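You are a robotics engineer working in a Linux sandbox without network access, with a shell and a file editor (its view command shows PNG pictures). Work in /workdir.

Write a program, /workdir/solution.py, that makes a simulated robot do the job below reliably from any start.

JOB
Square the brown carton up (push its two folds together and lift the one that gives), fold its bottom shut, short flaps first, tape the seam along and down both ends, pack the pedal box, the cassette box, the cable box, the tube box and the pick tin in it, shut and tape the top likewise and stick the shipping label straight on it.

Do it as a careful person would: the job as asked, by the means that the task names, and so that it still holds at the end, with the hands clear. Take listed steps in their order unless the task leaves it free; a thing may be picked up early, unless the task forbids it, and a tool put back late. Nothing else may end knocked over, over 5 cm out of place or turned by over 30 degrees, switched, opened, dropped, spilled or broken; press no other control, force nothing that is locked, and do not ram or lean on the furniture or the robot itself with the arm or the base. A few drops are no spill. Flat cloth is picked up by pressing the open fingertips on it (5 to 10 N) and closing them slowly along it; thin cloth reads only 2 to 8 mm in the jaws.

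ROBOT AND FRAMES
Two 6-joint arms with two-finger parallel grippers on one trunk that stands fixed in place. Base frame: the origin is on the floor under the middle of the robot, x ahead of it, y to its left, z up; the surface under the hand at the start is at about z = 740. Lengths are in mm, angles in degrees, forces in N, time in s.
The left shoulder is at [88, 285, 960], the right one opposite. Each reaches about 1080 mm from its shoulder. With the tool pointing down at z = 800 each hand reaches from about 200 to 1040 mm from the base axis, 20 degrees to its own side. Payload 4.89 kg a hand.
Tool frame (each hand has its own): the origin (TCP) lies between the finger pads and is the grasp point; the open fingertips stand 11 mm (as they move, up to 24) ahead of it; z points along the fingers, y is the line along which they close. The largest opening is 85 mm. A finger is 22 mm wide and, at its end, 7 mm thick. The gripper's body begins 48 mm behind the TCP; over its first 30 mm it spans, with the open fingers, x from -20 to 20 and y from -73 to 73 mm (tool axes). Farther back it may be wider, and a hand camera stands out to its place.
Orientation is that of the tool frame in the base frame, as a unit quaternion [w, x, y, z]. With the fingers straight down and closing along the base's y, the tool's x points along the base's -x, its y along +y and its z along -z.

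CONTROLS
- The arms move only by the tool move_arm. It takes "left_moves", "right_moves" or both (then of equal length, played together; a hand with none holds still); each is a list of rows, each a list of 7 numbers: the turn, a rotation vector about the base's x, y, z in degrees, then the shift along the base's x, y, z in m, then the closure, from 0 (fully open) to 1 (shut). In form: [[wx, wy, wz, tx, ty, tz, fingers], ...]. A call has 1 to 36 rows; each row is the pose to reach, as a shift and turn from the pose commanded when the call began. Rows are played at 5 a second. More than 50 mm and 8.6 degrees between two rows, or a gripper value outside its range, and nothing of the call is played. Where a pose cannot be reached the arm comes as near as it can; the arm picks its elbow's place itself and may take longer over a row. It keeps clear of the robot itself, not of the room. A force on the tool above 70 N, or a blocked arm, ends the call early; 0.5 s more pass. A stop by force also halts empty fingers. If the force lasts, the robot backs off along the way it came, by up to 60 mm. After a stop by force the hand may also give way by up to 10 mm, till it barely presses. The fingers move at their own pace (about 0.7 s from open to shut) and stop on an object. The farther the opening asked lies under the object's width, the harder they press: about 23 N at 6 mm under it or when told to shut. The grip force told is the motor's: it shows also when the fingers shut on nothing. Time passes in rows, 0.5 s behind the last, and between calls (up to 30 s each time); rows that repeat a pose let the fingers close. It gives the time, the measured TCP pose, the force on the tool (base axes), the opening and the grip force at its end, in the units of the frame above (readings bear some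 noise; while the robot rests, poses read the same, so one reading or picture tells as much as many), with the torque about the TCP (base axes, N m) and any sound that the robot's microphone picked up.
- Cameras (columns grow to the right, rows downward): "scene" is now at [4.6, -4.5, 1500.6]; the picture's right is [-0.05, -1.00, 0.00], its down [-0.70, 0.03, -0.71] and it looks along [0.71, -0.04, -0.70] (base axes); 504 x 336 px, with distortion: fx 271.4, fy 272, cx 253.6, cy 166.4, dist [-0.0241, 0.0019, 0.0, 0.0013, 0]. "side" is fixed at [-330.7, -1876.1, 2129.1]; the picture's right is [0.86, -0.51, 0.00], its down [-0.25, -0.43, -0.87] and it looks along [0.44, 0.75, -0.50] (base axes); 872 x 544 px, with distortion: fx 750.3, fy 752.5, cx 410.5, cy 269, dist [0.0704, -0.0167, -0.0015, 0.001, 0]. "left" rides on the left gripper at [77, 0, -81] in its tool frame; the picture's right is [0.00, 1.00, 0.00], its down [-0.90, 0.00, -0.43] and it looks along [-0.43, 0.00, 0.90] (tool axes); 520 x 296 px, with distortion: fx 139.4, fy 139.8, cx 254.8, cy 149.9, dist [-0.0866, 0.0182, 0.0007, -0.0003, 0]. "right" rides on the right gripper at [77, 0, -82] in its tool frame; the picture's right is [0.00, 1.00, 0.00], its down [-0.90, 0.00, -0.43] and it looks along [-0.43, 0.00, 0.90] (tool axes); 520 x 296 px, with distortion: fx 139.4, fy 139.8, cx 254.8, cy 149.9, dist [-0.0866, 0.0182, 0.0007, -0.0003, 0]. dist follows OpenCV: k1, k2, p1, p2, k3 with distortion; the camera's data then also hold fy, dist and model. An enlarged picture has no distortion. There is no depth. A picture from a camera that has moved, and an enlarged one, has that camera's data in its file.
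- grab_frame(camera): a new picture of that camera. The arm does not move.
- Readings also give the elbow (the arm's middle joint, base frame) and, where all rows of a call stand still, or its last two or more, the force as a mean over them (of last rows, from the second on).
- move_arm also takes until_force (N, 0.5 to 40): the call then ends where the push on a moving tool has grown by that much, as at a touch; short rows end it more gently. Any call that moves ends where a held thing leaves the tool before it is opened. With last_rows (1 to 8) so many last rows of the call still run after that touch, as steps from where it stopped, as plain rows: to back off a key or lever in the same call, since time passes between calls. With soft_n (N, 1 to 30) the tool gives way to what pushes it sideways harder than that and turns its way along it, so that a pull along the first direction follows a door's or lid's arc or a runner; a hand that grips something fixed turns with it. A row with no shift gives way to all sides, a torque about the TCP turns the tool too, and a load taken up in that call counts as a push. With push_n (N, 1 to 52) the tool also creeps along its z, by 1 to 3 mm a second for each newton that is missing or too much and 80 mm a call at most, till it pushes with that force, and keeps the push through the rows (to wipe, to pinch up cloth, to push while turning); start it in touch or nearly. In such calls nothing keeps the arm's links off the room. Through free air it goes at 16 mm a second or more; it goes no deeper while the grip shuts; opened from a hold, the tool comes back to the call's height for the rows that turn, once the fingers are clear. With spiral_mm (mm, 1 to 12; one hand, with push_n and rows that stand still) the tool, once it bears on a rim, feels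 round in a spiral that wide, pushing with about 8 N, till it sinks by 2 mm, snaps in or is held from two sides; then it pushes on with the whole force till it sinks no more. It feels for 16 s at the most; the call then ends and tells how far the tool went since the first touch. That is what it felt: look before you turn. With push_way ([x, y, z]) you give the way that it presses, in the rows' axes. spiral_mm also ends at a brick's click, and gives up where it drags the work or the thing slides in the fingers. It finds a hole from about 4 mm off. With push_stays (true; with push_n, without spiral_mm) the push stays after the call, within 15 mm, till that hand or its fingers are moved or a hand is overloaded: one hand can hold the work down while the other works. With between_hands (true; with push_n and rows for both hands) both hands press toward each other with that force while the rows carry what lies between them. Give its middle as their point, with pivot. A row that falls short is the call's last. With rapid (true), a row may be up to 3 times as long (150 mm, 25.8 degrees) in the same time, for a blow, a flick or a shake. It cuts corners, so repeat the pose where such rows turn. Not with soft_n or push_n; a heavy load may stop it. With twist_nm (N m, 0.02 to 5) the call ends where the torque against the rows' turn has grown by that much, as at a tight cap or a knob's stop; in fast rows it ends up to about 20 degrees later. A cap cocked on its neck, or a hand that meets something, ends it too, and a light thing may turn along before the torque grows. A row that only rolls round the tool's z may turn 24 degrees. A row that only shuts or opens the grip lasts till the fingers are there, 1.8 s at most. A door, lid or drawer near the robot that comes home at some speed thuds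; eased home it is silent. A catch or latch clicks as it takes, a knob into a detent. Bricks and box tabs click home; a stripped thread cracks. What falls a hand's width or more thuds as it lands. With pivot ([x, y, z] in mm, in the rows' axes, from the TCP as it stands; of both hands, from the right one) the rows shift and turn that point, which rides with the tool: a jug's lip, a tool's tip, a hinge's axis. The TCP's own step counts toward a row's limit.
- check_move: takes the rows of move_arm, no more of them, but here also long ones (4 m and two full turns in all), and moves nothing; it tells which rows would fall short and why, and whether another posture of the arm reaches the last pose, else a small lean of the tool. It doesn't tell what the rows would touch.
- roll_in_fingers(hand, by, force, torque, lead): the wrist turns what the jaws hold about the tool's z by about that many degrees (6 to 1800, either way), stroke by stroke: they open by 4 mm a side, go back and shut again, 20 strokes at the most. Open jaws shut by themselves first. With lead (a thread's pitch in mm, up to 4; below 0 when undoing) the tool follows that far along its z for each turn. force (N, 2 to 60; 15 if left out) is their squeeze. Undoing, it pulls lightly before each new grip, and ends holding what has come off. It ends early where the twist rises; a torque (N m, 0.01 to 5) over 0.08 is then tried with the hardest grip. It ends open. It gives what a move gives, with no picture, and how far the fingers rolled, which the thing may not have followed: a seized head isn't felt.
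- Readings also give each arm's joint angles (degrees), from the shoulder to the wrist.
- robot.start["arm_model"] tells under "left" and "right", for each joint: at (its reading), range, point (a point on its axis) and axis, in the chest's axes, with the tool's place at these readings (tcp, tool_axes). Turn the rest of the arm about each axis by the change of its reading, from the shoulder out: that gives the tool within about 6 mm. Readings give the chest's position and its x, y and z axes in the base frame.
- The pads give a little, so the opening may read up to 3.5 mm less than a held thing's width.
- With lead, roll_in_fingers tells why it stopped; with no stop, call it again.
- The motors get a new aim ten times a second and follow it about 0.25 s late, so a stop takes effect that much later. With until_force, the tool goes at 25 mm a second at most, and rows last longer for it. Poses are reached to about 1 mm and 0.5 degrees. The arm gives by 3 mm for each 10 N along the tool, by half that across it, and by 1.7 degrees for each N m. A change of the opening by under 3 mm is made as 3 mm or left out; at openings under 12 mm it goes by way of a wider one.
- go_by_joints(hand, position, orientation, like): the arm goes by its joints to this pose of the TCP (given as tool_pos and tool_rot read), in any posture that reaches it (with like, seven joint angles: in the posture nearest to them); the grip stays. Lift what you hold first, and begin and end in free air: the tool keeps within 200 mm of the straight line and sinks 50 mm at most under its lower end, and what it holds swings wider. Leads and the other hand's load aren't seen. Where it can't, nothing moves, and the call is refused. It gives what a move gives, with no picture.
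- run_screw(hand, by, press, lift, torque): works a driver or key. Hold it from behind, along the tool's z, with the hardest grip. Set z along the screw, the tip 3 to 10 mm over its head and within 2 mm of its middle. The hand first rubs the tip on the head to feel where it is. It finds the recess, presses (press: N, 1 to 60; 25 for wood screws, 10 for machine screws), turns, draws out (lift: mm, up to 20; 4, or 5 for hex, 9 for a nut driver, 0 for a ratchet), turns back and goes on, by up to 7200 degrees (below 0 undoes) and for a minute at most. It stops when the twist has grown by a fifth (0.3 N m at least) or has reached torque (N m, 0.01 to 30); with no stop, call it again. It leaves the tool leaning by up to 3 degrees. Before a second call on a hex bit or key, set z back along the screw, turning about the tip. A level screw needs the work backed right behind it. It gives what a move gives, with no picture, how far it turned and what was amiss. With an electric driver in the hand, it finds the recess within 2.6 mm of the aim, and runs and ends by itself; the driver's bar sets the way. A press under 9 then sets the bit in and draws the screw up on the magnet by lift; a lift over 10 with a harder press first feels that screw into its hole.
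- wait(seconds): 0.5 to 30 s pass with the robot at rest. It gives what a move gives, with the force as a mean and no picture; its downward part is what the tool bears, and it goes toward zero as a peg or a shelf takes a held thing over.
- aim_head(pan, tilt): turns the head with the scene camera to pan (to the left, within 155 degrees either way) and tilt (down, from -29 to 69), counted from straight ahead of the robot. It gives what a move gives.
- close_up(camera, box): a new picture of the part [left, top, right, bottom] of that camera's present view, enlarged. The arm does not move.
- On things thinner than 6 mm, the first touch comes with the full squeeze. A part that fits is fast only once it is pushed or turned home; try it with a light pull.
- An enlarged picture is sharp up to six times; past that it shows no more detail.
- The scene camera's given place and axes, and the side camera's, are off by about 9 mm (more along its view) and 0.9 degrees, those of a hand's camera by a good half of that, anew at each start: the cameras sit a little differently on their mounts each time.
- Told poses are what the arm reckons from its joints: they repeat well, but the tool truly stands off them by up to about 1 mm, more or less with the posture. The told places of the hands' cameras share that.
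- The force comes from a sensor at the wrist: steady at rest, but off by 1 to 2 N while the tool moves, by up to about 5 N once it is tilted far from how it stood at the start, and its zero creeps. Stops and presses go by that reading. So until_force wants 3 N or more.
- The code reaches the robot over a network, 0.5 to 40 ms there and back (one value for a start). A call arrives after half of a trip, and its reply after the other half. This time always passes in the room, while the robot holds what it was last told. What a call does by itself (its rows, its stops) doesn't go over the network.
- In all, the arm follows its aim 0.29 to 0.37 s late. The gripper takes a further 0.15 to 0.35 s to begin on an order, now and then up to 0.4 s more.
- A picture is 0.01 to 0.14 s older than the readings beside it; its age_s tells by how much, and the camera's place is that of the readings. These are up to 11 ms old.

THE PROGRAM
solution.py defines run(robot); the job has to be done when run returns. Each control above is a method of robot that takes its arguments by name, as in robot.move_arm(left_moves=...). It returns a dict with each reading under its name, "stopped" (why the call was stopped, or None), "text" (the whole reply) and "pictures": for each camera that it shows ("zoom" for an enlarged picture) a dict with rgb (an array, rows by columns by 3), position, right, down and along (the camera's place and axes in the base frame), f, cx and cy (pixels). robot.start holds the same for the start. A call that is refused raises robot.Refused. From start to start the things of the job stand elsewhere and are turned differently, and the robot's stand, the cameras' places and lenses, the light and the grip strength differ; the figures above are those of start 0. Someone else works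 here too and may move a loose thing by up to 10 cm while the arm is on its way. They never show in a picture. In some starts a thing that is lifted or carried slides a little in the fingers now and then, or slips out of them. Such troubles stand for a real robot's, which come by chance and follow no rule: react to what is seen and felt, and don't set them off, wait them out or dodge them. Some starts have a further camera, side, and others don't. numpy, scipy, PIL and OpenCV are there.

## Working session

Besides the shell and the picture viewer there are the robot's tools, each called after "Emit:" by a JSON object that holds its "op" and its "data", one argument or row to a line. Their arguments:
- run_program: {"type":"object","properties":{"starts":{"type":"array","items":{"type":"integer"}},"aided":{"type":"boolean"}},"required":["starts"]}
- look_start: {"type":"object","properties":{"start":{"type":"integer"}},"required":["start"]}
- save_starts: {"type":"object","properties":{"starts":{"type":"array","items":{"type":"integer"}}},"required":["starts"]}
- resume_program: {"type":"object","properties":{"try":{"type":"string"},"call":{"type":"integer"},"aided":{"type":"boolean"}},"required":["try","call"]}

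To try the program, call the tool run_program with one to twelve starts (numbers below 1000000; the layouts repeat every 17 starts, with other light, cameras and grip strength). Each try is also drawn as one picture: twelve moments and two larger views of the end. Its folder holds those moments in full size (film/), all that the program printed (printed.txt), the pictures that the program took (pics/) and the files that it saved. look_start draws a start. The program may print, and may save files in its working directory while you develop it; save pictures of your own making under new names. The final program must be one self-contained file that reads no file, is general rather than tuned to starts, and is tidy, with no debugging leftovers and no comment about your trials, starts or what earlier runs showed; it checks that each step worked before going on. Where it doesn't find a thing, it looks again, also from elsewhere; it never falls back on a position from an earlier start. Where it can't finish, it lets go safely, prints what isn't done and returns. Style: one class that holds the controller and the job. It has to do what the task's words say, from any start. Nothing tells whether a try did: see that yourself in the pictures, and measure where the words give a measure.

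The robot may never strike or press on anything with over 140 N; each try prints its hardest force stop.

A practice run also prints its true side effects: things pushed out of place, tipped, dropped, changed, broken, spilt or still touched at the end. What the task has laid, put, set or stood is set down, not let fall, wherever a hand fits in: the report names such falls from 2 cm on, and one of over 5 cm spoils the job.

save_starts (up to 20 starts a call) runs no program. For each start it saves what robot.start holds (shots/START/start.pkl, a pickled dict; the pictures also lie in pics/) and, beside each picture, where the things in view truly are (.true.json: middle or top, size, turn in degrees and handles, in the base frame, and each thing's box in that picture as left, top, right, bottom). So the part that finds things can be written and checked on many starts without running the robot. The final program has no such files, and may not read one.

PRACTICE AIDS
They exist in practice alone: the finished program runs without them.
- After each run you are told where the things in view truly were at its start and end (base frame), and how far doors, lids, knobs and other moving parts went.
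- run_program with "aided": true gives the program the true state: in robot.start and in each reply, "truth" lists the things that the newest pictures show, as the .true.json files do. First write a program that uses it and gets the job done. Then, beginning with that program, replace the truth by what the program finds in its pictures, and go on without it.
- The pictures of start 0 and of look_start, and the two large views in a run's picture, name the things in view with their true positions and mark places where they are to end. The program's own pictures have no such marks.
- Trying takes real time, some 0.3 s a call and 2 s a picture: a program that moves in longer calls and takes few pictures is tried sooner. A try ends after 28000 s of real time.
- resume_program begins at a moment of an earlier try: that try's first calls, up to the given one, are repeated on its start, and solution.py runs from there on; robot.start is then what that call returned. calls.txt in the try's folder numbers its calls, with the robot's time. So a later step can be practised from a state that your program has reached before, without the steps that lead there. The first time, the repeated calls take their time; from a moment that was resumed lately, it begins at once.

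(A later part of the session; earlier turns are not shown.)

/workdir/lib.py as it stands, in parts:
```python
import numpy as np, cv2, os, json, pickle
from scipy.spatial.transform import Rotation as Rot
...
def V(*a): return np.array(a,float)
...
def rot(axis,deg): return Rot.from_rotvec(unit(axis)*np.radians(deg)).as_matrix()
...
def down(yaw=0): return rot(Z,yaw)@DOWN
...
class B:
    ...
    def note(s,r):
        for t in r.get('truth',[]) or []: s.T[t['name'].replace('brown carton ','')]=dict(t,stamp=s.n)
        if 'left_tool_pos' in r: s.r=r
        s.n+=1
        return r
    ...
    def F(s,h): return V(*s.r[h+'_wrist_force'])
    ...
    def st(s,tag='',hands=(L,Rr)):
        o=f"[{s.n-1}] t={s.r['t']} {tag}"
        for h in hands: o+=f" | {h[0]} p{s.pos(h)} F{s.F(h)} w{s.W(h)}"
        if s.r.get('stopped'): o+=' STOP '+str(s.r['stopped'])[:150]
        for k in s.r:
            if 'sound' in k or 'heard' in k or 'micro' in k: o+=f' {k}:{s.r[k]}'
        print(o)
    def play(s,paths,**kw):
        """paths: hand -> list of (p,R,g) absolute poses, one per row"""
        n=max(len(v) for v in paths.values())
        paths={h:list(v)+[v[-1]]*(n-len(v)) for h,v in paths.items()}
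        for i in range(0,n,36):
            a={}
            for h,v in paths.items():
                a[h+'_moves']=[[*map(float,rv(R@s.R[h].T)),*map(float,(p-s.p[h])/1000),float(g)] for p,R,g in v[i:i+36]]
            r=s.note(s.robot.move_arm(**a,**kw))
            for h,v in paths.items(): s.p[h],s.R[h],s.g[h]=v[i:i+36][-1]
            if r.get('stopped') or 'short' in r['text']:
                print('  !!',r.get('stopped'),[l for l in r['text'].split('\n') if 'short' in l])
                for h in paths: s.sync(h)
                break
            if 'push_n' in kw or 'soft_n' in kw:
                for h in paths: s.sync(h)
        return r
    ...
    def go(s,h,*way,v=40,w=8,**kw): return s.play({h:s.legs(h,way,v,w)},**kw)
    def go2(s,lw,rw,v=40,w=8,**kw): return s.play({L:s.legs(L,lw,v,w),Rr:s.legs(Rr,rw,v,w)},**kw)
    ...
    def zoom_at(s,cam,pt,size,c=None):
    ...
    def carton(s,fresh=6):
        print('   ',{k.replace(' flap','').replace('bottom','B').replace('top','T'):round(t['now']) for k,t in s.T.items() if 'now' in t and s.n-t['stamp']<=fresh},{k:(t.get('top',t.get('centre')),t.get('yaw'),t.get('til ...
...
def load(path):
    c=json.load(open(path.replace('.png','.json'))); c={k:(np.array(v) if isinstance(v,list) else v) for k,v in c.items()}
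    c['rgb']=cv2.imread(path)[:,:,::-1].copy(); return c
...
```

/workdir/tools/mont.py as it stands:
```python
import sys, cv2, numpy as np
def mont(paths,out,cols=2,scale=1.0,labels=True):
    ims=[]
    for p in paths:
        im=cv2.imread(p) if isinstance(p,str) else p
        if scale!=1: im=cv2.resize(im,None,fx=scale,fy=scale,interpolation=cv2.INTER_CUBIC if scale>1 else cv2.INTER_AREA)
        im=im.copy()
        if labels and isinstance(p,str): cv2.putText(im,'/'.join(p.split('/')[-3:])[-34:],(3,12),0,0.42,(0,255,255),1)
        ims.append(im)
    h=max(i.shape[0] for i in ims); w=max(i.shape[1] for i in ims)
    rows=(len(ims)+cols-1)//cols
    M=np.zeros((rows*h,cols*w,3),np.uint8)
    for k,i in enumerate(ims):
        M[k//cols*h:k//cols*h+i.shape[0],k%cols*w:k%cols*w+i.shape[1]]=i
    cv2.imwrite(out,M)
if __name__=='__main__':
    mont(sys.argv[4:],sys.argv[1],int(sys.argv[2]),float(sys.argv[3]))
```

Emit:
{"op": "run_program", "data": {
  "starts": [0],
  "aided": true
}}

```text
start 0: the program ran to its end; ended at 18 s after 12 calls; force stops 0; side effects: none; picture: runs/004_start0/film.png
truly, at the start (base frame, mm): pedal box middle [830.0, 388.0, 764.0], turned -84.0 degrees; brown carton inside top [718.0, 59.0, 818.0], turned -93.0 degrees; cassette box middle [740.0, 383.0, 780.0], turned -89.0 degrees; cable box middle [645.0, 387.0, 759.0], turned -83.0 degrees; tube box middle [807.0, 275.0, 762.0], turned 1.0 degrees; pick tin middle [667.0, 273.0, 755.0], turned 7.0 degrees; shipping label middle [735.0, -451.0, 815.0], turned -74.0 degrees; brown carton right bottom flap middle [670.0, -124.0, 744.0], turned to -0.0 degrees (shut 90.0, open 0.0); brown carton back bottom flap middle [667.0, -89.0, 751.0],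 turned to 0.0 degrees (shut 90.0, open 0.0); red tape gun middle [756.0, -267.0, 769.0], turned -5.0 degrees; brown carton back wall middle [756.0, -93.0, 751.0], turned to 178.0 degrees (shut 90.0, open 0.0); white order tray middle [738.0, 343.0, 746.0], turned -87.0 degrees; brown carton back top flap middle [845.0, -97.0, 751.0], turned to 0.0 degrees (shut 90.0, open 0.0); brown carton front bottom flap middle [674.0, 61.0, 742.0], turned to 0.0 degrees (shut 90.0, open 0.0); label feeder middle [738.0, -451.0, 777.0], turned -74.0 degrees; brown carton left bottom flap middle [680.0, 96.0, 748.0], turned to 0.0 degrees (shut 90.0, open 0.0)
truly, at the end (base frame, mm): pedal box middle [830.0, 388.0, 764.0], turned -84.0 degrees; brown carton inside top [674.0, 73.0, 818.0], turned -95.0 degrees; cassette box middle [740.0, 383.0, 780.0], turned -89.0 degrees; cable box middle [645.0, 387.0, 759.0], turned -83.0 degrees; tube box middle [807.0, 275.0, 762.0], turned 1.0 degrees; pick tin middle [667.0, 273.0, 755.0], turned 7.0 degrees; shipping label middle [735.0, -451.0, 815.0], turned -74.0 degrees; brown carton right wall middle [702.0, -115.0, 744.0], turned to 2.0 degrees (shut 90.0, open 0.0); brown carton left wall middle [721.0, 104.0, 748.0], turned to 2.0 degrees (shut 90.0, open 0.0); brown carton left bottom flap middle [637.0, 112.0, 748.0], turned to 0.0 degrees (shut 90.0, open 0.0); red tape gun middle [756.0, -267.0, 769.0], turned -5.0 degrees; brown carton right bottom flap middle [617.0, -107.0, 744.0], turned to 0.0 degrees (shut 90.0, open 0.0); brown carton back wall middle [705.0, -80.0, 751.0], turned to 178.0 degrees (shut 90.0, open 0.0); brown carton right top flap middle [787.0, -122.0, 744.0], turned to 0.0 degrees (shut 90.0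, open 0.0); brown carton front bottom flap middle [630.0, 77.0, 742.0], turned to 0.0 degrees (shut 90.0, open 0.0); white order tray middle [738.0, 343.0, 746.0], turned -87.0 degrees
truly, parts that move: brown carton right bottom flap turns from 90 (shut) to 0 (open) degrees: -0 at the start, -0 to -0 on the way, 0 at the end; brown carton back bottom flap turns from 90 (shut) to 0 (open) degrees: 0 at the start, 0 to 0 on the way, 0 at the end; brown carton back wall turns from 90 (shut) to 0 (open) degrees: 178 at the start, 178 to 178 on the way, 178 at the end; brown carton back top flap turns from 90 (shut) to 0 (open) degrees: 0 at the start, 0 to 0 on the way, 0 at the end; brown carton front bottom flap turns from 90 (shut) to 0 (open) degrees: 0 at the start, 0 to 0 on the way, 0 at the end; brown carton left bottom flap turns from 90 (shut) to 0 (open) degrees: 0 at the start, 0 to 0 on the way, 0 at the end; brown carton left wall turns from 90 (shut) to 0 (open) degrees: 2 at the start, 2 to 2 on the way, 2 at the end; brown carton left top flap turns from 90 (shut) to 0 (open) degrees: 0 at the start, 0 to 0 on the way, 0 at the end
3] t=7.5 touchR | l p[765.7  92.2 774.7] F[-0.1 -0.1  0.8] w0.0 | r p[ 754.3 -127.6  776.2] F[ 0.2 -0.2  1.9] w0.0 STOP stopped in row 9 (right hand): the force on the tool changed by as much as was asked; the commanded pose now lies on the row's line, as far along as t
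[4] t=10.1 dragged | l p[690.6 110.1 774.4] F[ 0.  -0.1  0.3] w0.0 | r p[ 689.7 -110.   776.5] F[ 0.7 -0.5  0.4] w0.0
    {'right B': 0, 'back B': 0, 'back wall': 178, 'back T': 0, 'front B': 0, 'left B': 0, 'left wall': 2, 'left T': 0} {'inside': ([674.0, 73.0, 819.0], -95.0, None)}
    {'right B': 0, 'back B': 0, 'back wall': 178, 'back T': 0, 'front B': 0, 'left B': 0, 'left wall': 2, 'left T': 0} {'inside': ([674.0, 73.0, 818.0], -95.0, None)}
  !! stopped in row 8 (left hand): the force on the tool changed by as much as was asked; the commanded pose now lies on the row's line, as far along as the tool got []
[8] t=15.4 tableL | l p[690.2 204.8 763.9] F[ 0.6 -0.6  1.4] w0.0 | r p[ 689.4 -204.8  779.3] F[0.5 0.2 0.5] w0.0 STOP stopped in row 8 (left hand): the force on the tool changed by as much as was asked; the commanded pose now lies on the row's line, as far along as th
  !! stopped in row 8 (right hand): the force on the tool changed by as much as was asked; the commanded pose now lies on the row's line, as far along as the tool got []
[9] t=17.5 tableR | l p[690.2 204.8 763.9] F[ 0.3 -0.3  0.7] w0.0 | r p[ 689.6 -204.8  764.3] F[ 0.1 -0.5  0.8] w0.0 STOP stopped in row 8 (right hand): the force on the tool changed by as much as was asked; the commanded pose now lies on the row's line, as far along as t
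[10] t=18.3  | l p[690.1 204.5 766.1] F[ 0.7 -0.6  0.1] w0.0 | r p[ 689.2 -204.8  766. ] F[-0.3  0.   0.3] w0.0
    {'right B': 0, 'back B': 0, 'back wall': 178, 'back T': 0, 'front B': 0, 'left B': 0, 'left wall': 2, 'left T': 0} {'inside': ([674.0, 73.0, 818.0], -95.0, None)}
right bottom flap [655.0, -111.0, 744.0] [617.0, -107.0, 744.0] [0.09, 1.0, -0.03]
back bottom flap [655.0, -75.0, 751.0] [616.0, -72.0, 751.0] [-0.09, -1.0, 0.0]
back wall [695.0, -189.0, 749.0] [705.0, -80.0, 751.0] [-1.0, 0.09, 0.0]
back top flap [755.0, -84.0, 751.0] [793.0, -88.0, 751.0] [0.09, 1.0, 0.0]
front bottom flap [668.0, 74.0, 742.0] [630.0, 77.0, 742.0] [0.09, 1.0, 0.0]
left bottom flap [675.0, 108.0, 748.0] [637.0, 112.0, 748.0] [-0.09, -1.0, 0.03]
left wall [715.0, 30.0, 749.0] [721.0, 104.0, 748.0] [-1.0, 0.09, 0.0]
left top flap [768.0, 100.0, 748.0] [806.0, 97.0, 748.0] [0.09, 1.0, -0.03]
```

```bash
cd /workdir; cat > tools/last.sh <<'E'
#!/bin/bash
# usage: last.sh cols scale [glob]
R=$(ls -d /workdir/runs/* | sort -V | tail -1); cd /workdir
python3 tools/mont.py tmp/m.png ${1:-3} ${2:-1} $(ls $R/pics/${3:-*zoom}.png | sort -V); echo $R; tail -1 $R/calls.txt; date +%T
E
chmod +x tools/last.sh; tools/last.sh 2 1
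```

```text
/workdir/runs/004_start0
12 18.4 s close_up
02:49:28
```

View /workdir/tmp/m.png

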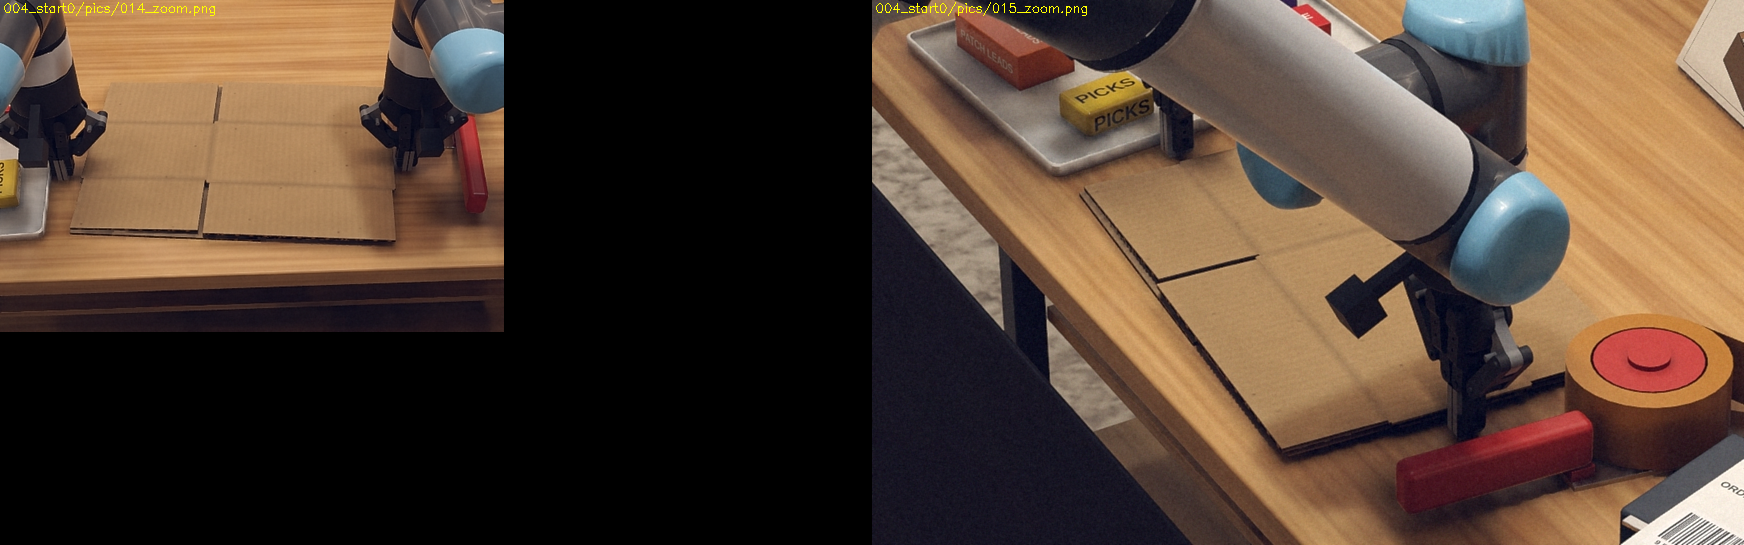

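```bash
cd /workdir; python3 - <<'E'
s=open('lib.py').read()
s=s.replace("import numpy as np, cv2, os, json, pickle","import numpy as np, cv2, os, json, pickle, time\nT0=time.time()")
s=s.replace("""o=f"[{s.n-1}] t={s.r['t']} {tag}\"""","""o=f"[{s.n-1}] t={s.r['t']}/{time.time()-T0:.0f} {tag}\"""")
s=s.replace("""o+=' STOP '+str(s.r['stopped'])[:150]""","""o+=' STOP'""")
s=s.replace("""print('  !!',r.get('stopped'),[l for l in r['text'].split('\\n') if 'short' in l])""","""
                if 'by as much as was asked' not in str(r.get('stopped')): print('  !!',r.get('stopped'),[l for l in r['text'].split('\\n') if 'short' in l])""".lstrip('\n').lstrip())
open('lib.py','w').write(s)
E
cat > solution.py <<'E'
import sys; sys.path.insert(0,'/workdir')
from lib import *
def run(robot):
    b=B(robot); b.cams=pickle.load(open('/workdir/shots/0/start.pkl','rb'))['pictures']
    b.g={L:1,Rr:1}
    c=V(710.5,-5,0); e=rot(Z,-5)@Y
    RL=rot(X,-15)@down(-5); RR=down(-5)
    b.go2([(c+e*204+Z*766,RL)],[(c-e*200+Z*766,RR)]); b.st()
    b.go(Rr,(b.p[Rr]+e*40,),v=3,until_force=5); b.st('squeeze'); b.carton()
    Bp=b.p[Rr]+e*150
    for a in (4,8,14,22,35,50,70,90):
        b.go(Rr,(Bp-e*(150-1.5)*np.cos(np.radians(a))+Z*150*np.sin(np.radians(a)),),v=10); b.st(f'a{a}'); b.carton(1)
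        if a in (22,90): b.zoom_at('scene',c+Z*800,600)
E
```

```text
(no output)
```

Emit:
{"op": "resume_program", "data": {
  "try": "004_start0",
  "call": 10,
  "aided": true
}}

```text
start 0: the program ran to its end; ended at 32 s after 12 calls; force stops 0; side effects: none; picture: runs/005_start0/film.png
truly, at the start (base frame, mm): pedal box middle [830.0, 388.0, 764.0], turned -84.0 degrees; brown carton inside top [718.0, 59.0, 818.0], turned -93.0 degrees; cassette box middle [740.0, 383.0, 780.0], turned -89.0 degrees; cable box middle [645.0, 387.0, 759.0], turned -83.0 degrees; tube box middle [807.0, 275.0, 762.0], turned 1.0 degrees; pick tin middle [667.0, 273.0, 755.0], turned 7.0 degrees; shipping label middle [735.0, -451.0, 815.0], turned -74.0 degrees; brown carton right bottom flap middle [670.0, -124.0, 744.0], turned to -0.0 degrees (shut 90.0, open 0.0); brown carton back bottom flap middle [667.0, -89.0, 751.0], turned to 0.0 degrees (shut 90.0, open 0.0); red tape gun middle [756.0, -267.0, 769.0], turned -5.0 degrees; brown carton back wall middle [756.0, -93.0, 751.0], turned to 178.0 degrees (shut 90.0, open 0.0); white order tray middle [738.0, 343.0, 746.0], turned -87.0 degrees; brown carton back top flap middle [845.0, -97.0, 751.0], turned to 0.0 degrees (shut 90.0, open 0.0); brown carton front bottom flap middle [674.0, 61.0, 742.0], turned to 0.0 degrees (shut 90.0, open 0.0); label feeder middle [738.0, -451.0, 777.0], turned -74.0 degrees; brown carton left bottom flap middle [680.0, 96.0, 748.0], turned to 0.0 degrees (shut 90.0, open 0.0)
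truly, at the end (base frame, mm): brown carton middle [718.0, 78.0, 742.0], turned -95.0 degrees; pedal box middle [830.0, 388.0, 764.0], turned -84.0 degrees; brown carton inside top [674.0, 81.0, 818.0], turned -95.0 degrees; cassette box middle [740.0, 383.0, 780.0], turned -89.0 degrees; cable box middle [645.0, 387.0, 759.0], turned -83.0 degrees; tube box middle [807.0, 275.0, 762.0], turned 1.0 degrees; pick tin middle [667.0, 273.0, 755.0], turned 7.0 degrees; shipping label middle [735.0, -451.0, 815.0], turned -74.0 degrees; brown carton left wall middle [721.0, 113.0, 748.0], turned to 2.0 degrees (shut 90.0, open 0.0); brown carton left bottom flap middle [637.0, 120.0, 748.0], turned to 0.0 degrees (shut 90.0, open 0.0); brown carton left top flap middle [806.0, 105.0, 748.0], turned to 0.0 degrees (shut 90.0, open 0.0); white order tray middle [738.0, 343.0, 746.0], turned -87.0 degrees; brown carton front bottom flap middle [630.0, 85.0, 742.0], turned to 0.0 degrees (shut 90.0, open 0.0); brown carton front top flap middle [807.0, 70.0, 742.0], turned to 0.0 degrees (shut 90.0, open 0.0); brown carton back wall middle [706.0, -72.0, 751.0], turned to 178.0 degrees (shut 90.0, open 0.0); brown carton back bottom flap middle [617.0, -64.0, 751.0], turned to 0.0 degrees (shut 90.0, open 0.0)
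truly, parts that move: brown carton right bottom flap turns from 90 (shut) to 0 (open) degrees: -0 at the start, -0 to -0 on the way, -0 at the end; brown carton back bottom flap turns from 90 (shut) to 0 (open) degrees: 0 at the start, 0 to 0 on the way, 0 at the end; brown carton back wall turns from 90 (shut) to 0 (open) degrees: 178 at the start, 178 to 178 on the way, 178 at the end; brown carton back top flap turns from 90 (shut) to 0 (open) degrees: 0 at the start, 0 to 0 on the way, 0 at the end; brown carton front bottom flap turns from 90 (shut) to 0 (open) degrees: 0 at the start, 0 to 0 on the way, 0 at the end; brown carton left bottom flap turns from 90 (shut) to 0 (open) degrees: 0 at the start, 0 to 0 on the way, 0 at the end; brown carton left wall turns from 90 (shut) to 0 (open) degrees: 2 at the start, 2 to 2 on the way, 2 at the end; brown carton left top flap turns from 90 (shut) to 0 (open) degrees: 0 at the start, 0 to 0 on the way, 0 at the end
B': 0, 'right B': 0, 'back wall': 178, 'front B': 0, 'back B': 0, 'back T': 0, 'left T': 0} {'inside': ([674.0, 81.0, 819.0], -95.0, None)}
[3] t=22.3/39 a4 | l p[728.5 198.7 765.8] F[ 0.4 -0.8  0. ] w0.0 | r p[ 694.5 -190.7  776.3] F[ 0.4 -0.3 -0.1] w0.0
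    {'left wall': 2, 'left B': 0, 'right B': 0, 'back wall': 178, 'back B': 0, 'back T': 0, 'left T': 0} {'inside': ([674.0, 81.0, 819.0], -95.0, None)}
[4] t=23.4/42 a8 | l p[728.5 198.6 765.9] F[ 0.3 -0.8 -0.1] w0.0 | r p[ 694.5 -189.6  787.2] F[ 0.   0.  -0.4] w0.0
    {'left wall': 2, 'left B': 0, 'right B': 0, 'back wall': 178, 'front B': 0, 'back B': 0, 'left T': 0} {'inside': ([674.0, 81.0, 819.0], -95.0, None)}
[5] t=24.4/45 a14 | l p[728.5 198.7 765.8] F[ 0.  -0.6 -0.1] w0.0 | r p[ 694.7 -186.7  801.8] F[-0.2 -0.1 -0.1] w0.0
    {'left wall': 2, 'left B': 0, 'right B': 0, 'back wall': 178, 'front B': 0, 'back B': 0, 'left T': 0} {'inside': ([674.0, 81.0, 819.0], -95.0, None)}
[6] t=25.7/48 a22 | l p[728.5 198.7 765.9] F[ 0.2 -0.7  0.2] w0.0 | r p[ 695.4 -180.4  822.3] F[-0.3 -0.1 -0.4] w0.0
    {'left wall': 2, 'left B': 0, 'right B': 0, 'back wall': 178, 'front B': 0, 'back B': 0, 'left T': 0} {'inside': ([674.0, 81.0, 818.0], -95.0, None)}
[8] t=27.2/52 a35 | l p[728.5 198.7 765.9] F[ 0.2 -0.8  0. ] w0.0 | r p[ 697.  -164.2  852.1] F[ 0.   0.1 -0.5] w0.0
    {'left wall': 2, 'left B': 0, 'right B': 0, 'back wall': 178, 'front B': 0, 'left T': 0, 'front T': 0} {'inside': ([674.0, 81.0, 818.0], -95.0, None), 'brown carton': ([718.0, 78.0, 742.0], -95.0, 0)}
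[9] t=28.7/54 a50 | l p[728.5 198.7 765.8] F[ 0.2 -0.8  0.2] w0.0 | r p[ 698.8 -138.2  880.3] F[0.4 0.2 0.1] w0.0
    {'left wall': 2, 'left B': 0, 'right B': 0, 'back wall': 178, 'front B': 0, 'left T': 0, 'front T': 0} {'inside': ([674.0, 81.0, 818.0], -95.0, None), 'brown carton': ([718.0, 78.0, 742.0], -95.0, 0)}
[10] t=30.5/57 a70 | l p[728.5 198.7 765.9] F[ 0.4 -0.8  0.2] w0.0 | r p[703.1 -93.  906.8] F[ 0.1 -0.1 -0.4] w0.0
    {'left wall': 2, 'left B': 0, 'back wall': 178, 'front B': 0, 'back B': 0, 'left T': 0, 'front T': 0} {'inside': ([674.0, 81.0, 818.0], -95.0, None), 'brown carton': ([718.0, 78.0, 742.0], -95.0, 0)}
[11] t=32.4/60 a90 | l p[728.5 198.6 765.9] F[ 0.2 -0.6  0.2] w0.0 | r p[707.6 -42.8 915.2] F[-0.4 -0.1 -0.5] w0.0
    {'left wall': 2, 'left B': 0, 'back wall': 178, 'front B': 0, 'back B': 0, 'left T': 0, 'front T': 0} {'inside': ([674.0, 81.0, 818.0], -95.0, None), 'brown carton': ([718.0, 78.0, 742.0], -95.0, 0)}
```

```bash
cd /workdir; tools/last.sh 2 1
```

```text
/workdir/runs/005_start0
22 32.4 s close_up
02:52:10
```

View /workdir/tmp/m.png

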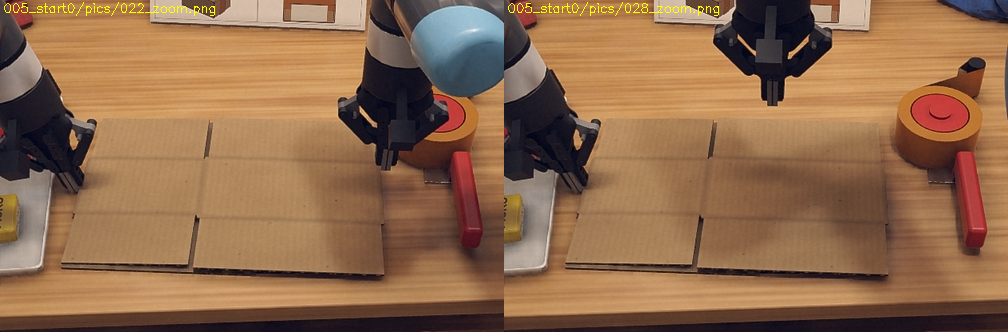

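```bash
cd /workdir; head -4 runs/005_start0/printed.txt; cat > solution.py <<'E'
import sys; sys.path.insert(0,'/workdir')
from lib import *
def run(robot):
    b=B(robot); b.cams=pickle.load(open('/workdir/shots/0/start.pkl','rb'))['pictures']
    b.g={L:1,Rr:1}
    c=V(710.5,-5,0); e=rot(Z,-5)@Y
    p0=b.p[Rr].copy()
    for k in range(1,7):
        b.go(Rr,(p0+e*1.5*k,)); b.st(f'sq{k}')
        if b.F(Rr)[1]<-10: break
    Bp=p0+e*150; d=1.5*k
    for a in (2,5,9,14,22,35,50,70,90):
        b.go(Rr,(Bp+e*d-e*150*np.cos(np.radians(a))+Z*150*np.sin(np.radians(a)),),v=10); b.st(f'a{a}'); print('   ',[b.T[k]['now'] for k in ('left wall',)])
        if a in (22,90): b.zoom_at('scene',c+Z*800,600)
        if a==14 and b.T['left wall']['now']<5: break
E
```

```text
[1] t=19.4/33  | l p[728.3 197.6 766. ] F[0.4 0.2 0.3] w0.0 | r p[ 693.5 -204.   765.4] F[-0.4  0.  -0.1] w0.0
[2] t=21.3/37 squeeze | l p[728.5 198.7 765.9] F[ 0.4 -0.3  0.1] w0.0 | r p[ 694.  -192.7  765.5] F[-0.3 -0.3  0.5] w0.0 STOP
    {'left wall': 2, 'left B': 0, 'right B': 0, 'back wall': 178, 'front B': 0, 'back B': 0, 'back T': 0, 'left T': 0} {'inside': ([674.0, 81.0, 819.0], -95.0, None)}
[3] t=22.3/39 a4 | l p[728.5 198.7 765.8] F[ 0.4 -0.8  0. ] w0.0 | r p[ 694.5 -190.7  776.3] F[ 0.4 -0.3 -0.1] w0.0
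```

Emit:
{"op": "resume_program", "data": {
  "try": "005_start0",
  "call": 12,
  "aided": true
}}

```text
start 0: the program ran to its end; ended at 30 s after 10 calls; force stops 0; side effects: wj carton is still touched; wj carton left is still touched; wj carton back is still touched; picture: runs/006_start0/film.png
truly, at the start (base frame, mm): pedal box middle [830.0, 388.0, 764.0], turned -84.0 degrees; brown carton inside top [718.0, 59.0, 818.0], turned -93.0 degrees; cassette box middle [740.0, 383.0, 780.0], turned -89.0 degrees; cable box middle [645.0, 387.0, 759.0], turned -83.0 degrees; tube box middle [807.0, 275.0, 762.0], turned 1.0 degrees; pick tin middle [667.0, 273.0, 755.0], turned 7.0 degrees; shipping label middle [735.0, -451.0, 815.0], turned -74.0 degrees; brown carton right bottom flap middle [670.0, -124.0, 744.0], turned to -0.0 degrees (shut 90.0, open 0.0); brown carton back bottom flap middle [667.0, -89.0, 751.0], turned to 0.0 degrees (shut 90.0, open 0.0); red tape gun middle [756.0, -267.0, 769.0], turned -5.0 degrees; brown carton back wall middle [756.0, -93.0, 751.0], turned to 178.0 degrees (shut 90.0, open 0.0); white order tray middle [738.0, 343.0, 746.0], turned -87.0 degrees; brown carton back top flap middle [845.0, -97.0, 751.0], turned to 0.0 degrees (shut 90.0, open 0.0); brown carton front bottom flap middle [674.0, 61.0, 742.0], turned to 0.0 degrees (shut 90.0, open 0.0); label feeder middle [738.0, -451.0, 777.0], turned -74.0 degrees; brown carton left bottom flap middle [680.0, 96.0, 748.0], turned to 0.0 degrees (shut 90.0, open 0.0)
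truly, at the end (base frame, mm): brown carton middle [719.0, 84.0, 752.0], turned -95.0 degrees; pedal box middle [830.0, 388.0, 764.0], turned -84.0 degrees; brown carton inside top [675.0, 95.0, 829.0], turned -95.0 degrees; cassette box middle [740.0, 383.0, 780.0], turned -89.0 degrees; cable box middle [645.0, 387.0, 759.0], turned -83.0 degrees; tube box middle [807.0, 275.0, 762.0], turned 1.0 degrees; pick tin middle [667.0, 273.0, 755.0], turned 7.0 degrees; shipping label middle [735.0, -451.0, 815.0], turned -74.0 degrees; brown carton left wall middle [722.0, 120.0, 755.0], turned to 2.0 degrees (shut 90.0, open 0.0); brown carton right wall middle [704.0, -99.0, 772.0], turned to 2.0 degrees (shut 90.0, open 0.0); brown carton left bottom flap middle [638.0, 127.0, 755.0], turned to 0.0 degrees (shut 90.0, open 0.0); brown carton left top flap middle [807.0, 113.0, 756.0], turned to 0.0 degrees (shut 90.0, open 0.0); red tape gun middle [756.0, -267.0, 769.0], turned -5.0 degrees; brown carton right bottom flap middle [619.0, -92.0, 772.0], turned to -0.0 degrees (shut 90.0, open 0.0); brown carton back wall middle [707.0, -63.0, 776.0], turned to 178.0 degrees (shut 90.0, open 0.0); white order tray middle [738.0, 343.0, 746.0], turned -87.0 degrees
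truly, parts that move: brown carton right bottom flap turns from 90 (shut) to 0 (open) degrees: -0 at the start, -0 to -0 on the way, -0 at the end; brown carton back bottom flap turns from 90 (shut) to 0 (open) degrees: 0 at the start, 0 to 0 on the way, 0 at the end; brown carton back wall turns from 90 (shut) to 0 (open) degrees: 178 at the start, 178 to 178 on the way, 178 at the end; brown carton back top flap turns from 90 (shut) to 0 (open) degrees: 0 at the start, 0 to 0 on the way, 0 at the end; brown carton front bottom flap turns from 90 (shut) to 0 (open) degrees: 0 at the start, 0 to 0 on the way, 0 at the end; brown carton left bottom flap turns from 90 (shut) to 0 (open) degrees: 0 at the start, 0 to 0 on the way, 0 at the end; brown carton right wall turns from 90 (shut) to 0 (open) degrees: 2 at the start, 2 to 2 on the way, 2 at the end; brown carton left wall turns from 90 (shut) to 0 (open) degrees: 2 at the start, 2 to 2 on the way, 2 at the end
[1] t=22.1/8 sq1 | l p[728.7 199.4 766.1] F[ 0.4  1.6 -0.2] w0.0 | r p[ 694.5 -191.8  765.7] F[-0.4 -2.7  0.5] w0.0
[2] t=23.0/9 sq2 | l p[728.4 199.7 766. ] F[ 0.5  3.2 -0.1] w0.0 | r p[ 694.5 -191.2  765.7] F[-0.3 -4.9  0.7] w0.0
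[3] t=23.8/11 sq3 | l p[728.6 200.4 766.2] F[ 1.   5.2 -0.1] w0.0 | r p[ 694.7 -190.1  765.7] F[-0.2 -6.2  1. ] w0.0
[4] t=24.7/13 sq4 | l p[728.7 200.9 766.2] F[1.  6.7 0.1] w0.0 | r p[ 694.9 -189.   765.7] F[-0.5 -8.   1. ] w0.0
[5] t=25.6/14 sq5 | l p[728.9 201.7 766.3] F[1.  8.3 0.3] w0.0 | r p[ 695.5 -188.4  765.9] F[-0.6 -9.8  0.7] w0.0
[6] t=26.4/16 sq6 | l p[729.  202.5 766.3] F[ 1.  10.3  0.1] w0.0 | r p[ 695.2 -187.3  766. ] F[ -1.  -11.8   0.9] w0.0
[7] t=27.3/18 a2 | l p[729.1 202.5 766. ] F[ 1.1 10.7 -0.6] w0.0 | r p[ 695.2 -186.9  770.6] F[ -0.8 -11.4  -0.2] w0.0
    [2.0]
[8] t=28.2/20 a5 | l p[729.  202.5 765.9] F[ 1.4 10.5 -1.1] w0.0 | r p[ 695.5 -186.8  778.7] F[ -0.7 -11.6   0.1] w0.0
    [2.0]
[9] t=29.2/22 a9 | l p[729.1 203.  765.9] F[ 1.2 11.6 -1.4] w0.0 | r p[ 695.4 -185.7  788.6] F[ -1.  -12.3   0.3] w0.0
    [2.0]
[10] t=30.3/24 a14 | l p[729.1 203.7 765.3] F[ 1.5 13.3 -2. ] w0.0 | r p[ 695.4 -183.5  801.9] F[ -1.  -13.9   0.7] w0.0
    [2.0]
```

```bash
cd /workdir; tools/last.sh 2 1; cat runs/006*/printed.txt | head -12
```

```text
/workdir/runs/006_start0
22 30.3 s move_arm
02:53:47
[1] t=22.1/8 sq1 | l p[728.7 199.4 766.1] F[ 0.4  1.6 -0.2] w0.0 | r p[ 694.5 -191.8  765.7] F[-0.4 -2.7  0.5] w0.0
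[2] t=23.0/9 sq2 | l p[728.4 199.7 766. ] F[ 0.5  3.2 -0.1] w0.0 | r p[ 694.5 -191.2  765.7] F[-0.3 -4.9  0.7] w0.0
[3] t=23.8/11 sq3 | l p[728.6 200.4 766.2] F[ 1.   5.2 -0.1] w0.0 | r p[ 694.7 -190.1  765.7] F[-0.2 -6.2  1. ] w0.0
[4] t=24.7/13 sq4 | l p[728.7 200.9 766.2] F[1.  6.7 0.1] w0.0 | r p[ 694.9 -189.   765.7] F[-0.5 -8.   1. ] w0.0
[5] t=25.6/14 sq5 | l p[728.9 201.7 766.3] F[1.  8.3 0.3] w0.0 | r p[ 695.5 -188.4  765.9] F[-0.6 -9.8  0.7] w0.0
[6] t=26.4/16 sq6 | l p[729.  202.5 766.3] F[ 1.  10.3  0.1] w0.0 | r p[ 695.2 -187.3  766. ] F[ -1.  -11.8   0.9] w0.0
[7] t=27.3/18 a2 | l p[729.1 202.5 766. ] F[ 1.1 10.7 -0.6] w0.0 | r p[ 695.2 -186.9  770.6] F[ -0.8 -11.4  -0.2] w0.0
    [2.0]
[8] t=28.2/20 a5 | l p[729.  202.5 765.9] F[ 1.4 10.5 -1.1] w0.0 | r p[ 695.5 -186.8  778.7] F[ -0.7 -11.6   0.1] w0.0
    [2.0]
[9] t=29.2/22 a9 | l p[729.1 203.  765.9] F[ 1.2 11.6 -1.4] w0.0 | r p[ 695.4 -185.7  788.6] F[ -1.  -12.3   0.3] w0.0
    [2.0]ls: cannot access '/workdir/runs/006_start0/pics/*zoom.png': No such file or directory
Traceback (most recent call last):
  File "/workdir/tools/mont.py", line 17, in <module>
    mont(sys.argv[4:],sys.argv[1],int(sys.argv[2]),float(sys.argv[3]))
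    ~~~~^^^^^^^^^^^^^^^^^^^^^^^^^^^^^^^^^^^^^^^^^^^^^^^^^^^^^^^^^^^^^^
  File "/workdir/tools/mont.py", line 10, in mont
    h=max(i.shape[0] for i in ims); w=max(i.shape[1] for i in ims)
ValueError: max() iterable argument is empty
```

```bash
cd /workdir; cat > solution.py <<'E'
import sys; sys.path.insert(0,'/workdir')
from lib import *
def run(robot):
    b=B(robot); b.cams=pickle.load(open('/workdir/shots/0/start.pkl','rb'))['pictures']
    b.g={L:1,Rr:1}
    c=V(710.5,-5,0); e=rot(Z,-5)@Y
    b.p[Rr]+=e*4.2; b.p[L]-=e*4
    p0=b.p[Rr].copy()
    for k in range(1,12):
        b.go(Rr,(p0+e*3*k,)); b.st(f'sq{k}'); w=b.T['left wall']; print('   ',w['now'],w['pivot'],b.T['back wall']['pivot'])
        if w['now']>20 or b.F(Rr)[1]<-45: break
    b.zoom_at('scene',c+Z*800,600)
E
```

```text
(no output)
```

Emit:
{"op": "resume_program", "data": {
  "try": "006_start0",
  "call": 22,
  "aided": true
}}

```text
start 0: the program ran to its end; ended at 39 s after 11 calls; force stops 0; side effects: wj carton is still touched; wj carton left is still touched; wj carton back is still touched; wj order tray is still touched; picture: runs/007_start0/film.png
truly, at the start (base frame, mm): pedal box middle [830.0, 388.0, 764.0], turned -84.0 degrees; brown carton inside top [718.0, 59.0, 818.0], turned -93.0 degrees; cassette box middle [740.0, 383.0, 780.0], turned -89.0 degrees; cable box middle [645.0, 387.0, 759.0], turned -83.0 degrees; tube box middle [807.0, 275.0, 762.0], turned 1.0 degrees; pick tin middle [667.0, 273.0, 755.0], turned 7.0 degrees; shipping label middle [735.0, -451.0, 815.0], turned -74.0 degrees; brown carton right bottom flap middle [670.0, -124.0, 744.0], turned to -0.0 degrees (shut 90.0, open 0.0); brown carton back bottom flap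 middle [667.0, -89.0, 751.0], turned to 0.0 degrees (shut 90.0, open 0.0); red tape gun middle [756.0, -267.0, 769.0], turned -5.0 degrees; brown carton back wall middle [756.0, -93.0, 751.0], turned to 178.0 degrees (shut 90.0, open 0.0); white order tray middle [738.0, 343.0, 746.0], turned -87.0 degrees; brown carton back top flap middle [845.0, -97.0, 751.0], turned to 0.0 degrees (shut 90.0, open 0.0); brown carton front bottom flap middle [674.0, 61.0, 742.0], turned to 0.0 degrees (shut 90.0, open 0.0); label feeder middle [738.0, -451.0, 777.0], turned -74.0 degrees; brown carton left bottom flap middle [680.0, 96.0, 748.0], turned to 0.0 degrees (shut 90.0, open 0.0)
truly, at the end (base frame, mm): brown carton middle [722.0, 97.0, 742.0], turned -95.0 degrees; pedal box middle [831.0, 391.0, 764.0], turned -84.0 degrees; brown carton inside top [677.0, 100.0, 819.0], turned -95.0 degrees; cassette box middle [741.0, 386.0, 780.0], turned -89.0 degrees; cable box middle [645.0, 390.0, 759.0], turned -83.0 degrees; tube box middle [807.0, 277.0, 762.0], turned 1.0 degrees; pick tin middle [667.0, 276.0, 755.0], turned 7.0 degrees; shipping label middle [735.0, -451.0, 815.0], turned -74.0 degrees; brown carton left wall middle [725.0, 136.0, 769.0], turned to 17.8 degrees (shut 90.0, open 0.0); brown carton right wall middle [707.0, -85.0, 765.0], turned to 17.8 degrees (shut 90.0, open 0.0); brown carton left bottom flap middle [640.0, 143.0, 769.0], turned to 0.0 degrees (shut 90.0, open 0.0); brown carton left top flap middle [809.0, 129.0, 769.0], turned to 0.0 degrees (shut 90.0, open 0.0); brown carton back wall middle [710.0, -45.0, 791.0], turned to 162.2 degrees (shut 90.0, open 0.0); brown carton right bottom flap middle [622.0, -78.0, 765.0], turned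 to -0.0 degrees (shut 90.0, open 0.0); white order tray middle [738.0, 345.0, 746.0], turned -87.0 degrees; red tape gun middle [756.0, -267.0, 769.0], turned -5.0 degrees
truly, parts that move: brown carton right bottom flap turns from 90 (shut) to 0 (open) degrees: -0 at the start, -0 to -0 on the way, -0 at the end; brown carton back bottom flap turns from 90 (shut) to 0 (open) degrees: 0 at the start, 0 to 0 on the way, 0 at the end; brown carton back wall turns from 90 (shut) to 0 (open) degrees: 178 at the start, 162.2 to 178 on the way, 162.2 at the end; brown carton back top flap turns from 90 (shut) to 0 (open) degrees: 0 at the start, 0 to 0 on the way, 0 at the end; brown carton front bottom flap turns from 90 (shut) to 0 (open) degrees: 0 at the start, 0 to 0 on the way, 0 at the end; brown carton left bottom flap turns from 90 (shut) to 0 (open) degrees: 0 at the start, 0 to 0 on the way, 0 at the end; brown carton right wall turns from 90 (shut) to 0 (open) degrees: 2 at the start, 2 to 17.8 on the way, 17.8 at the end; brown carton left wall turns from 90 (shut) to 0 (open) degrees: 2 at the start, 2 to 17.8 on the way, 17.8 at the end
[1] t=31.1/25 sq1 | l p[729.  204.7 765.6] F[ 1.8 16.7 -1.9] w0.0 | r p[ 696.  -181.6  802.7] F[ -1.1 -17.8   1.4] w0.0
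    2.0 [716.0, 47.0, 764.0] [698.0, -171.0, 785.0]
[2] t=32.0/26 sq2 | l p[729.4 206.1 765.4] F[ 1.6 19.6 -2.1] w0.0 | r p[ 696.4 -180.   802.6] F[ -1.4 -20.5   1.9] w0.0
    2.0 [717.0, 49.0, 764.0] [698.0, -169.0, 785.0]
[3] t=32.9/28 sq3 | l p[729.6 207.2 765.7] F[ 1.7 22.3 -1.5] w0.0 | r p[ 696.2 -178.3  802.7] F[ -1.3 -24.1   2.4] w0.0
    2.1 [717.0, 50.0, 764.0] [698.0, -168.0, 785.0]
[4] t=33.7/30 sq4 | l p[729.7 207.2 765.9] F[ 2.  22.8 -1.4] w0.0 | r p[ 697.4 -175.4  803.5] F[ -1.6 -23.8   4.8] w0.0
    16.3 [717.0, 55.0, 786.0] [700.0, -164.0, 786.0]
[5] t=34.6/32 sq5 | l p[729.7 208.1 766. ] F[ 2.  24.7 -1.4] w0.0 | r p[ 698.  -173.8  804.6] F[ -1.  -27.7   5.7] w0.0
    16.7 [718.0, 56.0, 787.0] [700.0, -163.0, 787.0]
[6] t=35.4/34 sq6 | l p[730.3 209.8 766. ] F[ 2.6 29.1 -1.1] w0.0 | r p[ 698.7 -171.8  804.9] F[ -1.8 -32.4   7.2] w0.0
    16.8 [718.0, 58.0, 787.0] [700.0, -161.0, 787.0]
[7] t=36.3/36 sq7 | l p[730.2 210.8 766.1] F[ 3.6 32.7 -1.6] w0.0 | r p[ 698.1 -170.1  805.4] F[ -2.8 -36.4   8.9] w0.0
    17.0 [718.0, 60.0, 788.0] [700.0, -159.0, 788.0]
[8] t=37.1/39 sq8 | l p[730.3 211.6 766. ] F[ 3.3 34.3 -1.8] w0.0 | r p[ 698.8 -168.7  806.5] F[ -4.2 -40.2  10. ] w0.0
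    17.4 [718.0, 61.0, 789.0] [701.0, -158.0, 789.0]
[9] t=38.0/41 sq9 | l p[730.5 212.9 766.6] F[ 3.1 38.  -1.4] w0.0 | r p[ 699.5 -167.   807.1] F[ -3.9 -45.   12.2] w0.0
    17.8 [719.0, 63.0, 790.0] [701.0, -156.0, 789.0]
[10] t=38.9/43 sq10 | l p[730.6 213.8 766.8] F[ 3.4 40.6 -1.3] w0.3 | r p[ 699.4 -165.5  807.1] F[ -4.4 -49.5  12.9] w0.0
    17.8 [719.0, 64.0, 790.0] [701.0, -155.0, 789.0]
```

```bash
cd /workdir; tools/last.sh 2 1; head -8 runs/007*/printed.txt
```

```text
/workdir/runs/007_start0
33 38.9 s close_up
02:55:45
[1] t=31.1/25 sq1 | l p[729.  204.7 765.6] F[ 1.8 16.7 -1.9] w0.0 | r p[ 696.  -181.6  802.7] F[ -1.1 -17.8   1.4] w0.0
    2.0 [716.0, 47.0, 764.0] [698.0, -171.0, 785.0]
[2] t=32.0/26 sq2 | l p[729.4 206.1 765.4] F[ 1.6 19.6 -2.1] w0.0 | r p[ 696.4 -180.   802.6] F[ -1.4 -20.5   1.9] w0.0
    2.0 [717.0, 49.0, 764.0] [698.0, -169.0, 785.0]
[3] t=32.9/28 sq3 | l p[729.6 207.2 765.7] F[ 1.7 22.3 -1.5] w0.0 | r p[ 696.2 -178.3  802.7] F[ -1.3 -24.1   2.4] w0.0
    2.1 [717.0, 50.0, 764.0] [698.0, -168.0, 785.0]
[4] t=33.7/30 sq4 | l p[729.7 207.2 765.9] F[ 2.  22.8 -1.4] w0.0 | r p[ 697.4 -175.4  803.5] F[ -1.6 -23.8   4.8] w0.0
    16.3 [717.0, 55.0, 786.0] [700.0, -164.0, 786.0]
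```

View /workdir/tmp/m.png

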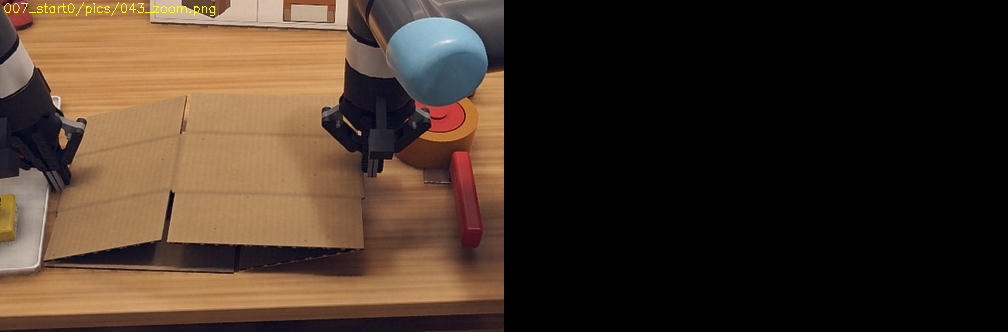

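```bash
cd /workdir; cat > solution.py <<'E'
import sys; sys.path.insert(0,'/workdir')
from lib import *
def run(robot):
    b=B(robot); b.cams=pickle.load(open('/workdir/shots/0/start.pkl','rb'))['pictures']
    b.g={L:1,Rr:1}
    c=V(710.5,-5,0); e=rot(Z,-5)@Y
    b.p[Rr]+=e*9; b.p[L]-=e*9
    Bp=V(710,-24,744); 
    def tcp(a,d=0): return Bp-e*(150*np.cos(np.radians(a))+9-d)+Z*(150*np.sin(np.radians(a))+16-8*min(1,a/90))
    def ang(): 
        for k in ('left wall','right wall','back wall'):
            if b.n-b.T[k]['stamp']<=1: return b.T[k]['now'] if k!='back wall' else 180-b.T[k]['now']
    b.go2([(b.p[L]+e*5,)],[(tcp(24,3),)],v=10); b.st(); print(ang())
    for a in (40,60,75,90):
        b.go(Rr,(tcp(a,2),),v=10); b.st(f'a{a}'); print(ang())
    b.zoom_at('scene',c+Z*800,600)
    b.go(Rr,(tcp(90,-40),),v=10); b.st('rel'); print(ang())
    b.note(robot.wait(seconds=3)); print(ang())
    b.go(Rr,(tcp(100,2),),v=10); b.st('100'); print(ang())
    b.go(Rr,(tcp(90,-40),),v=10); b.st('rel'); print(ang()); b.carton()
E
```

```text
(no output)
```

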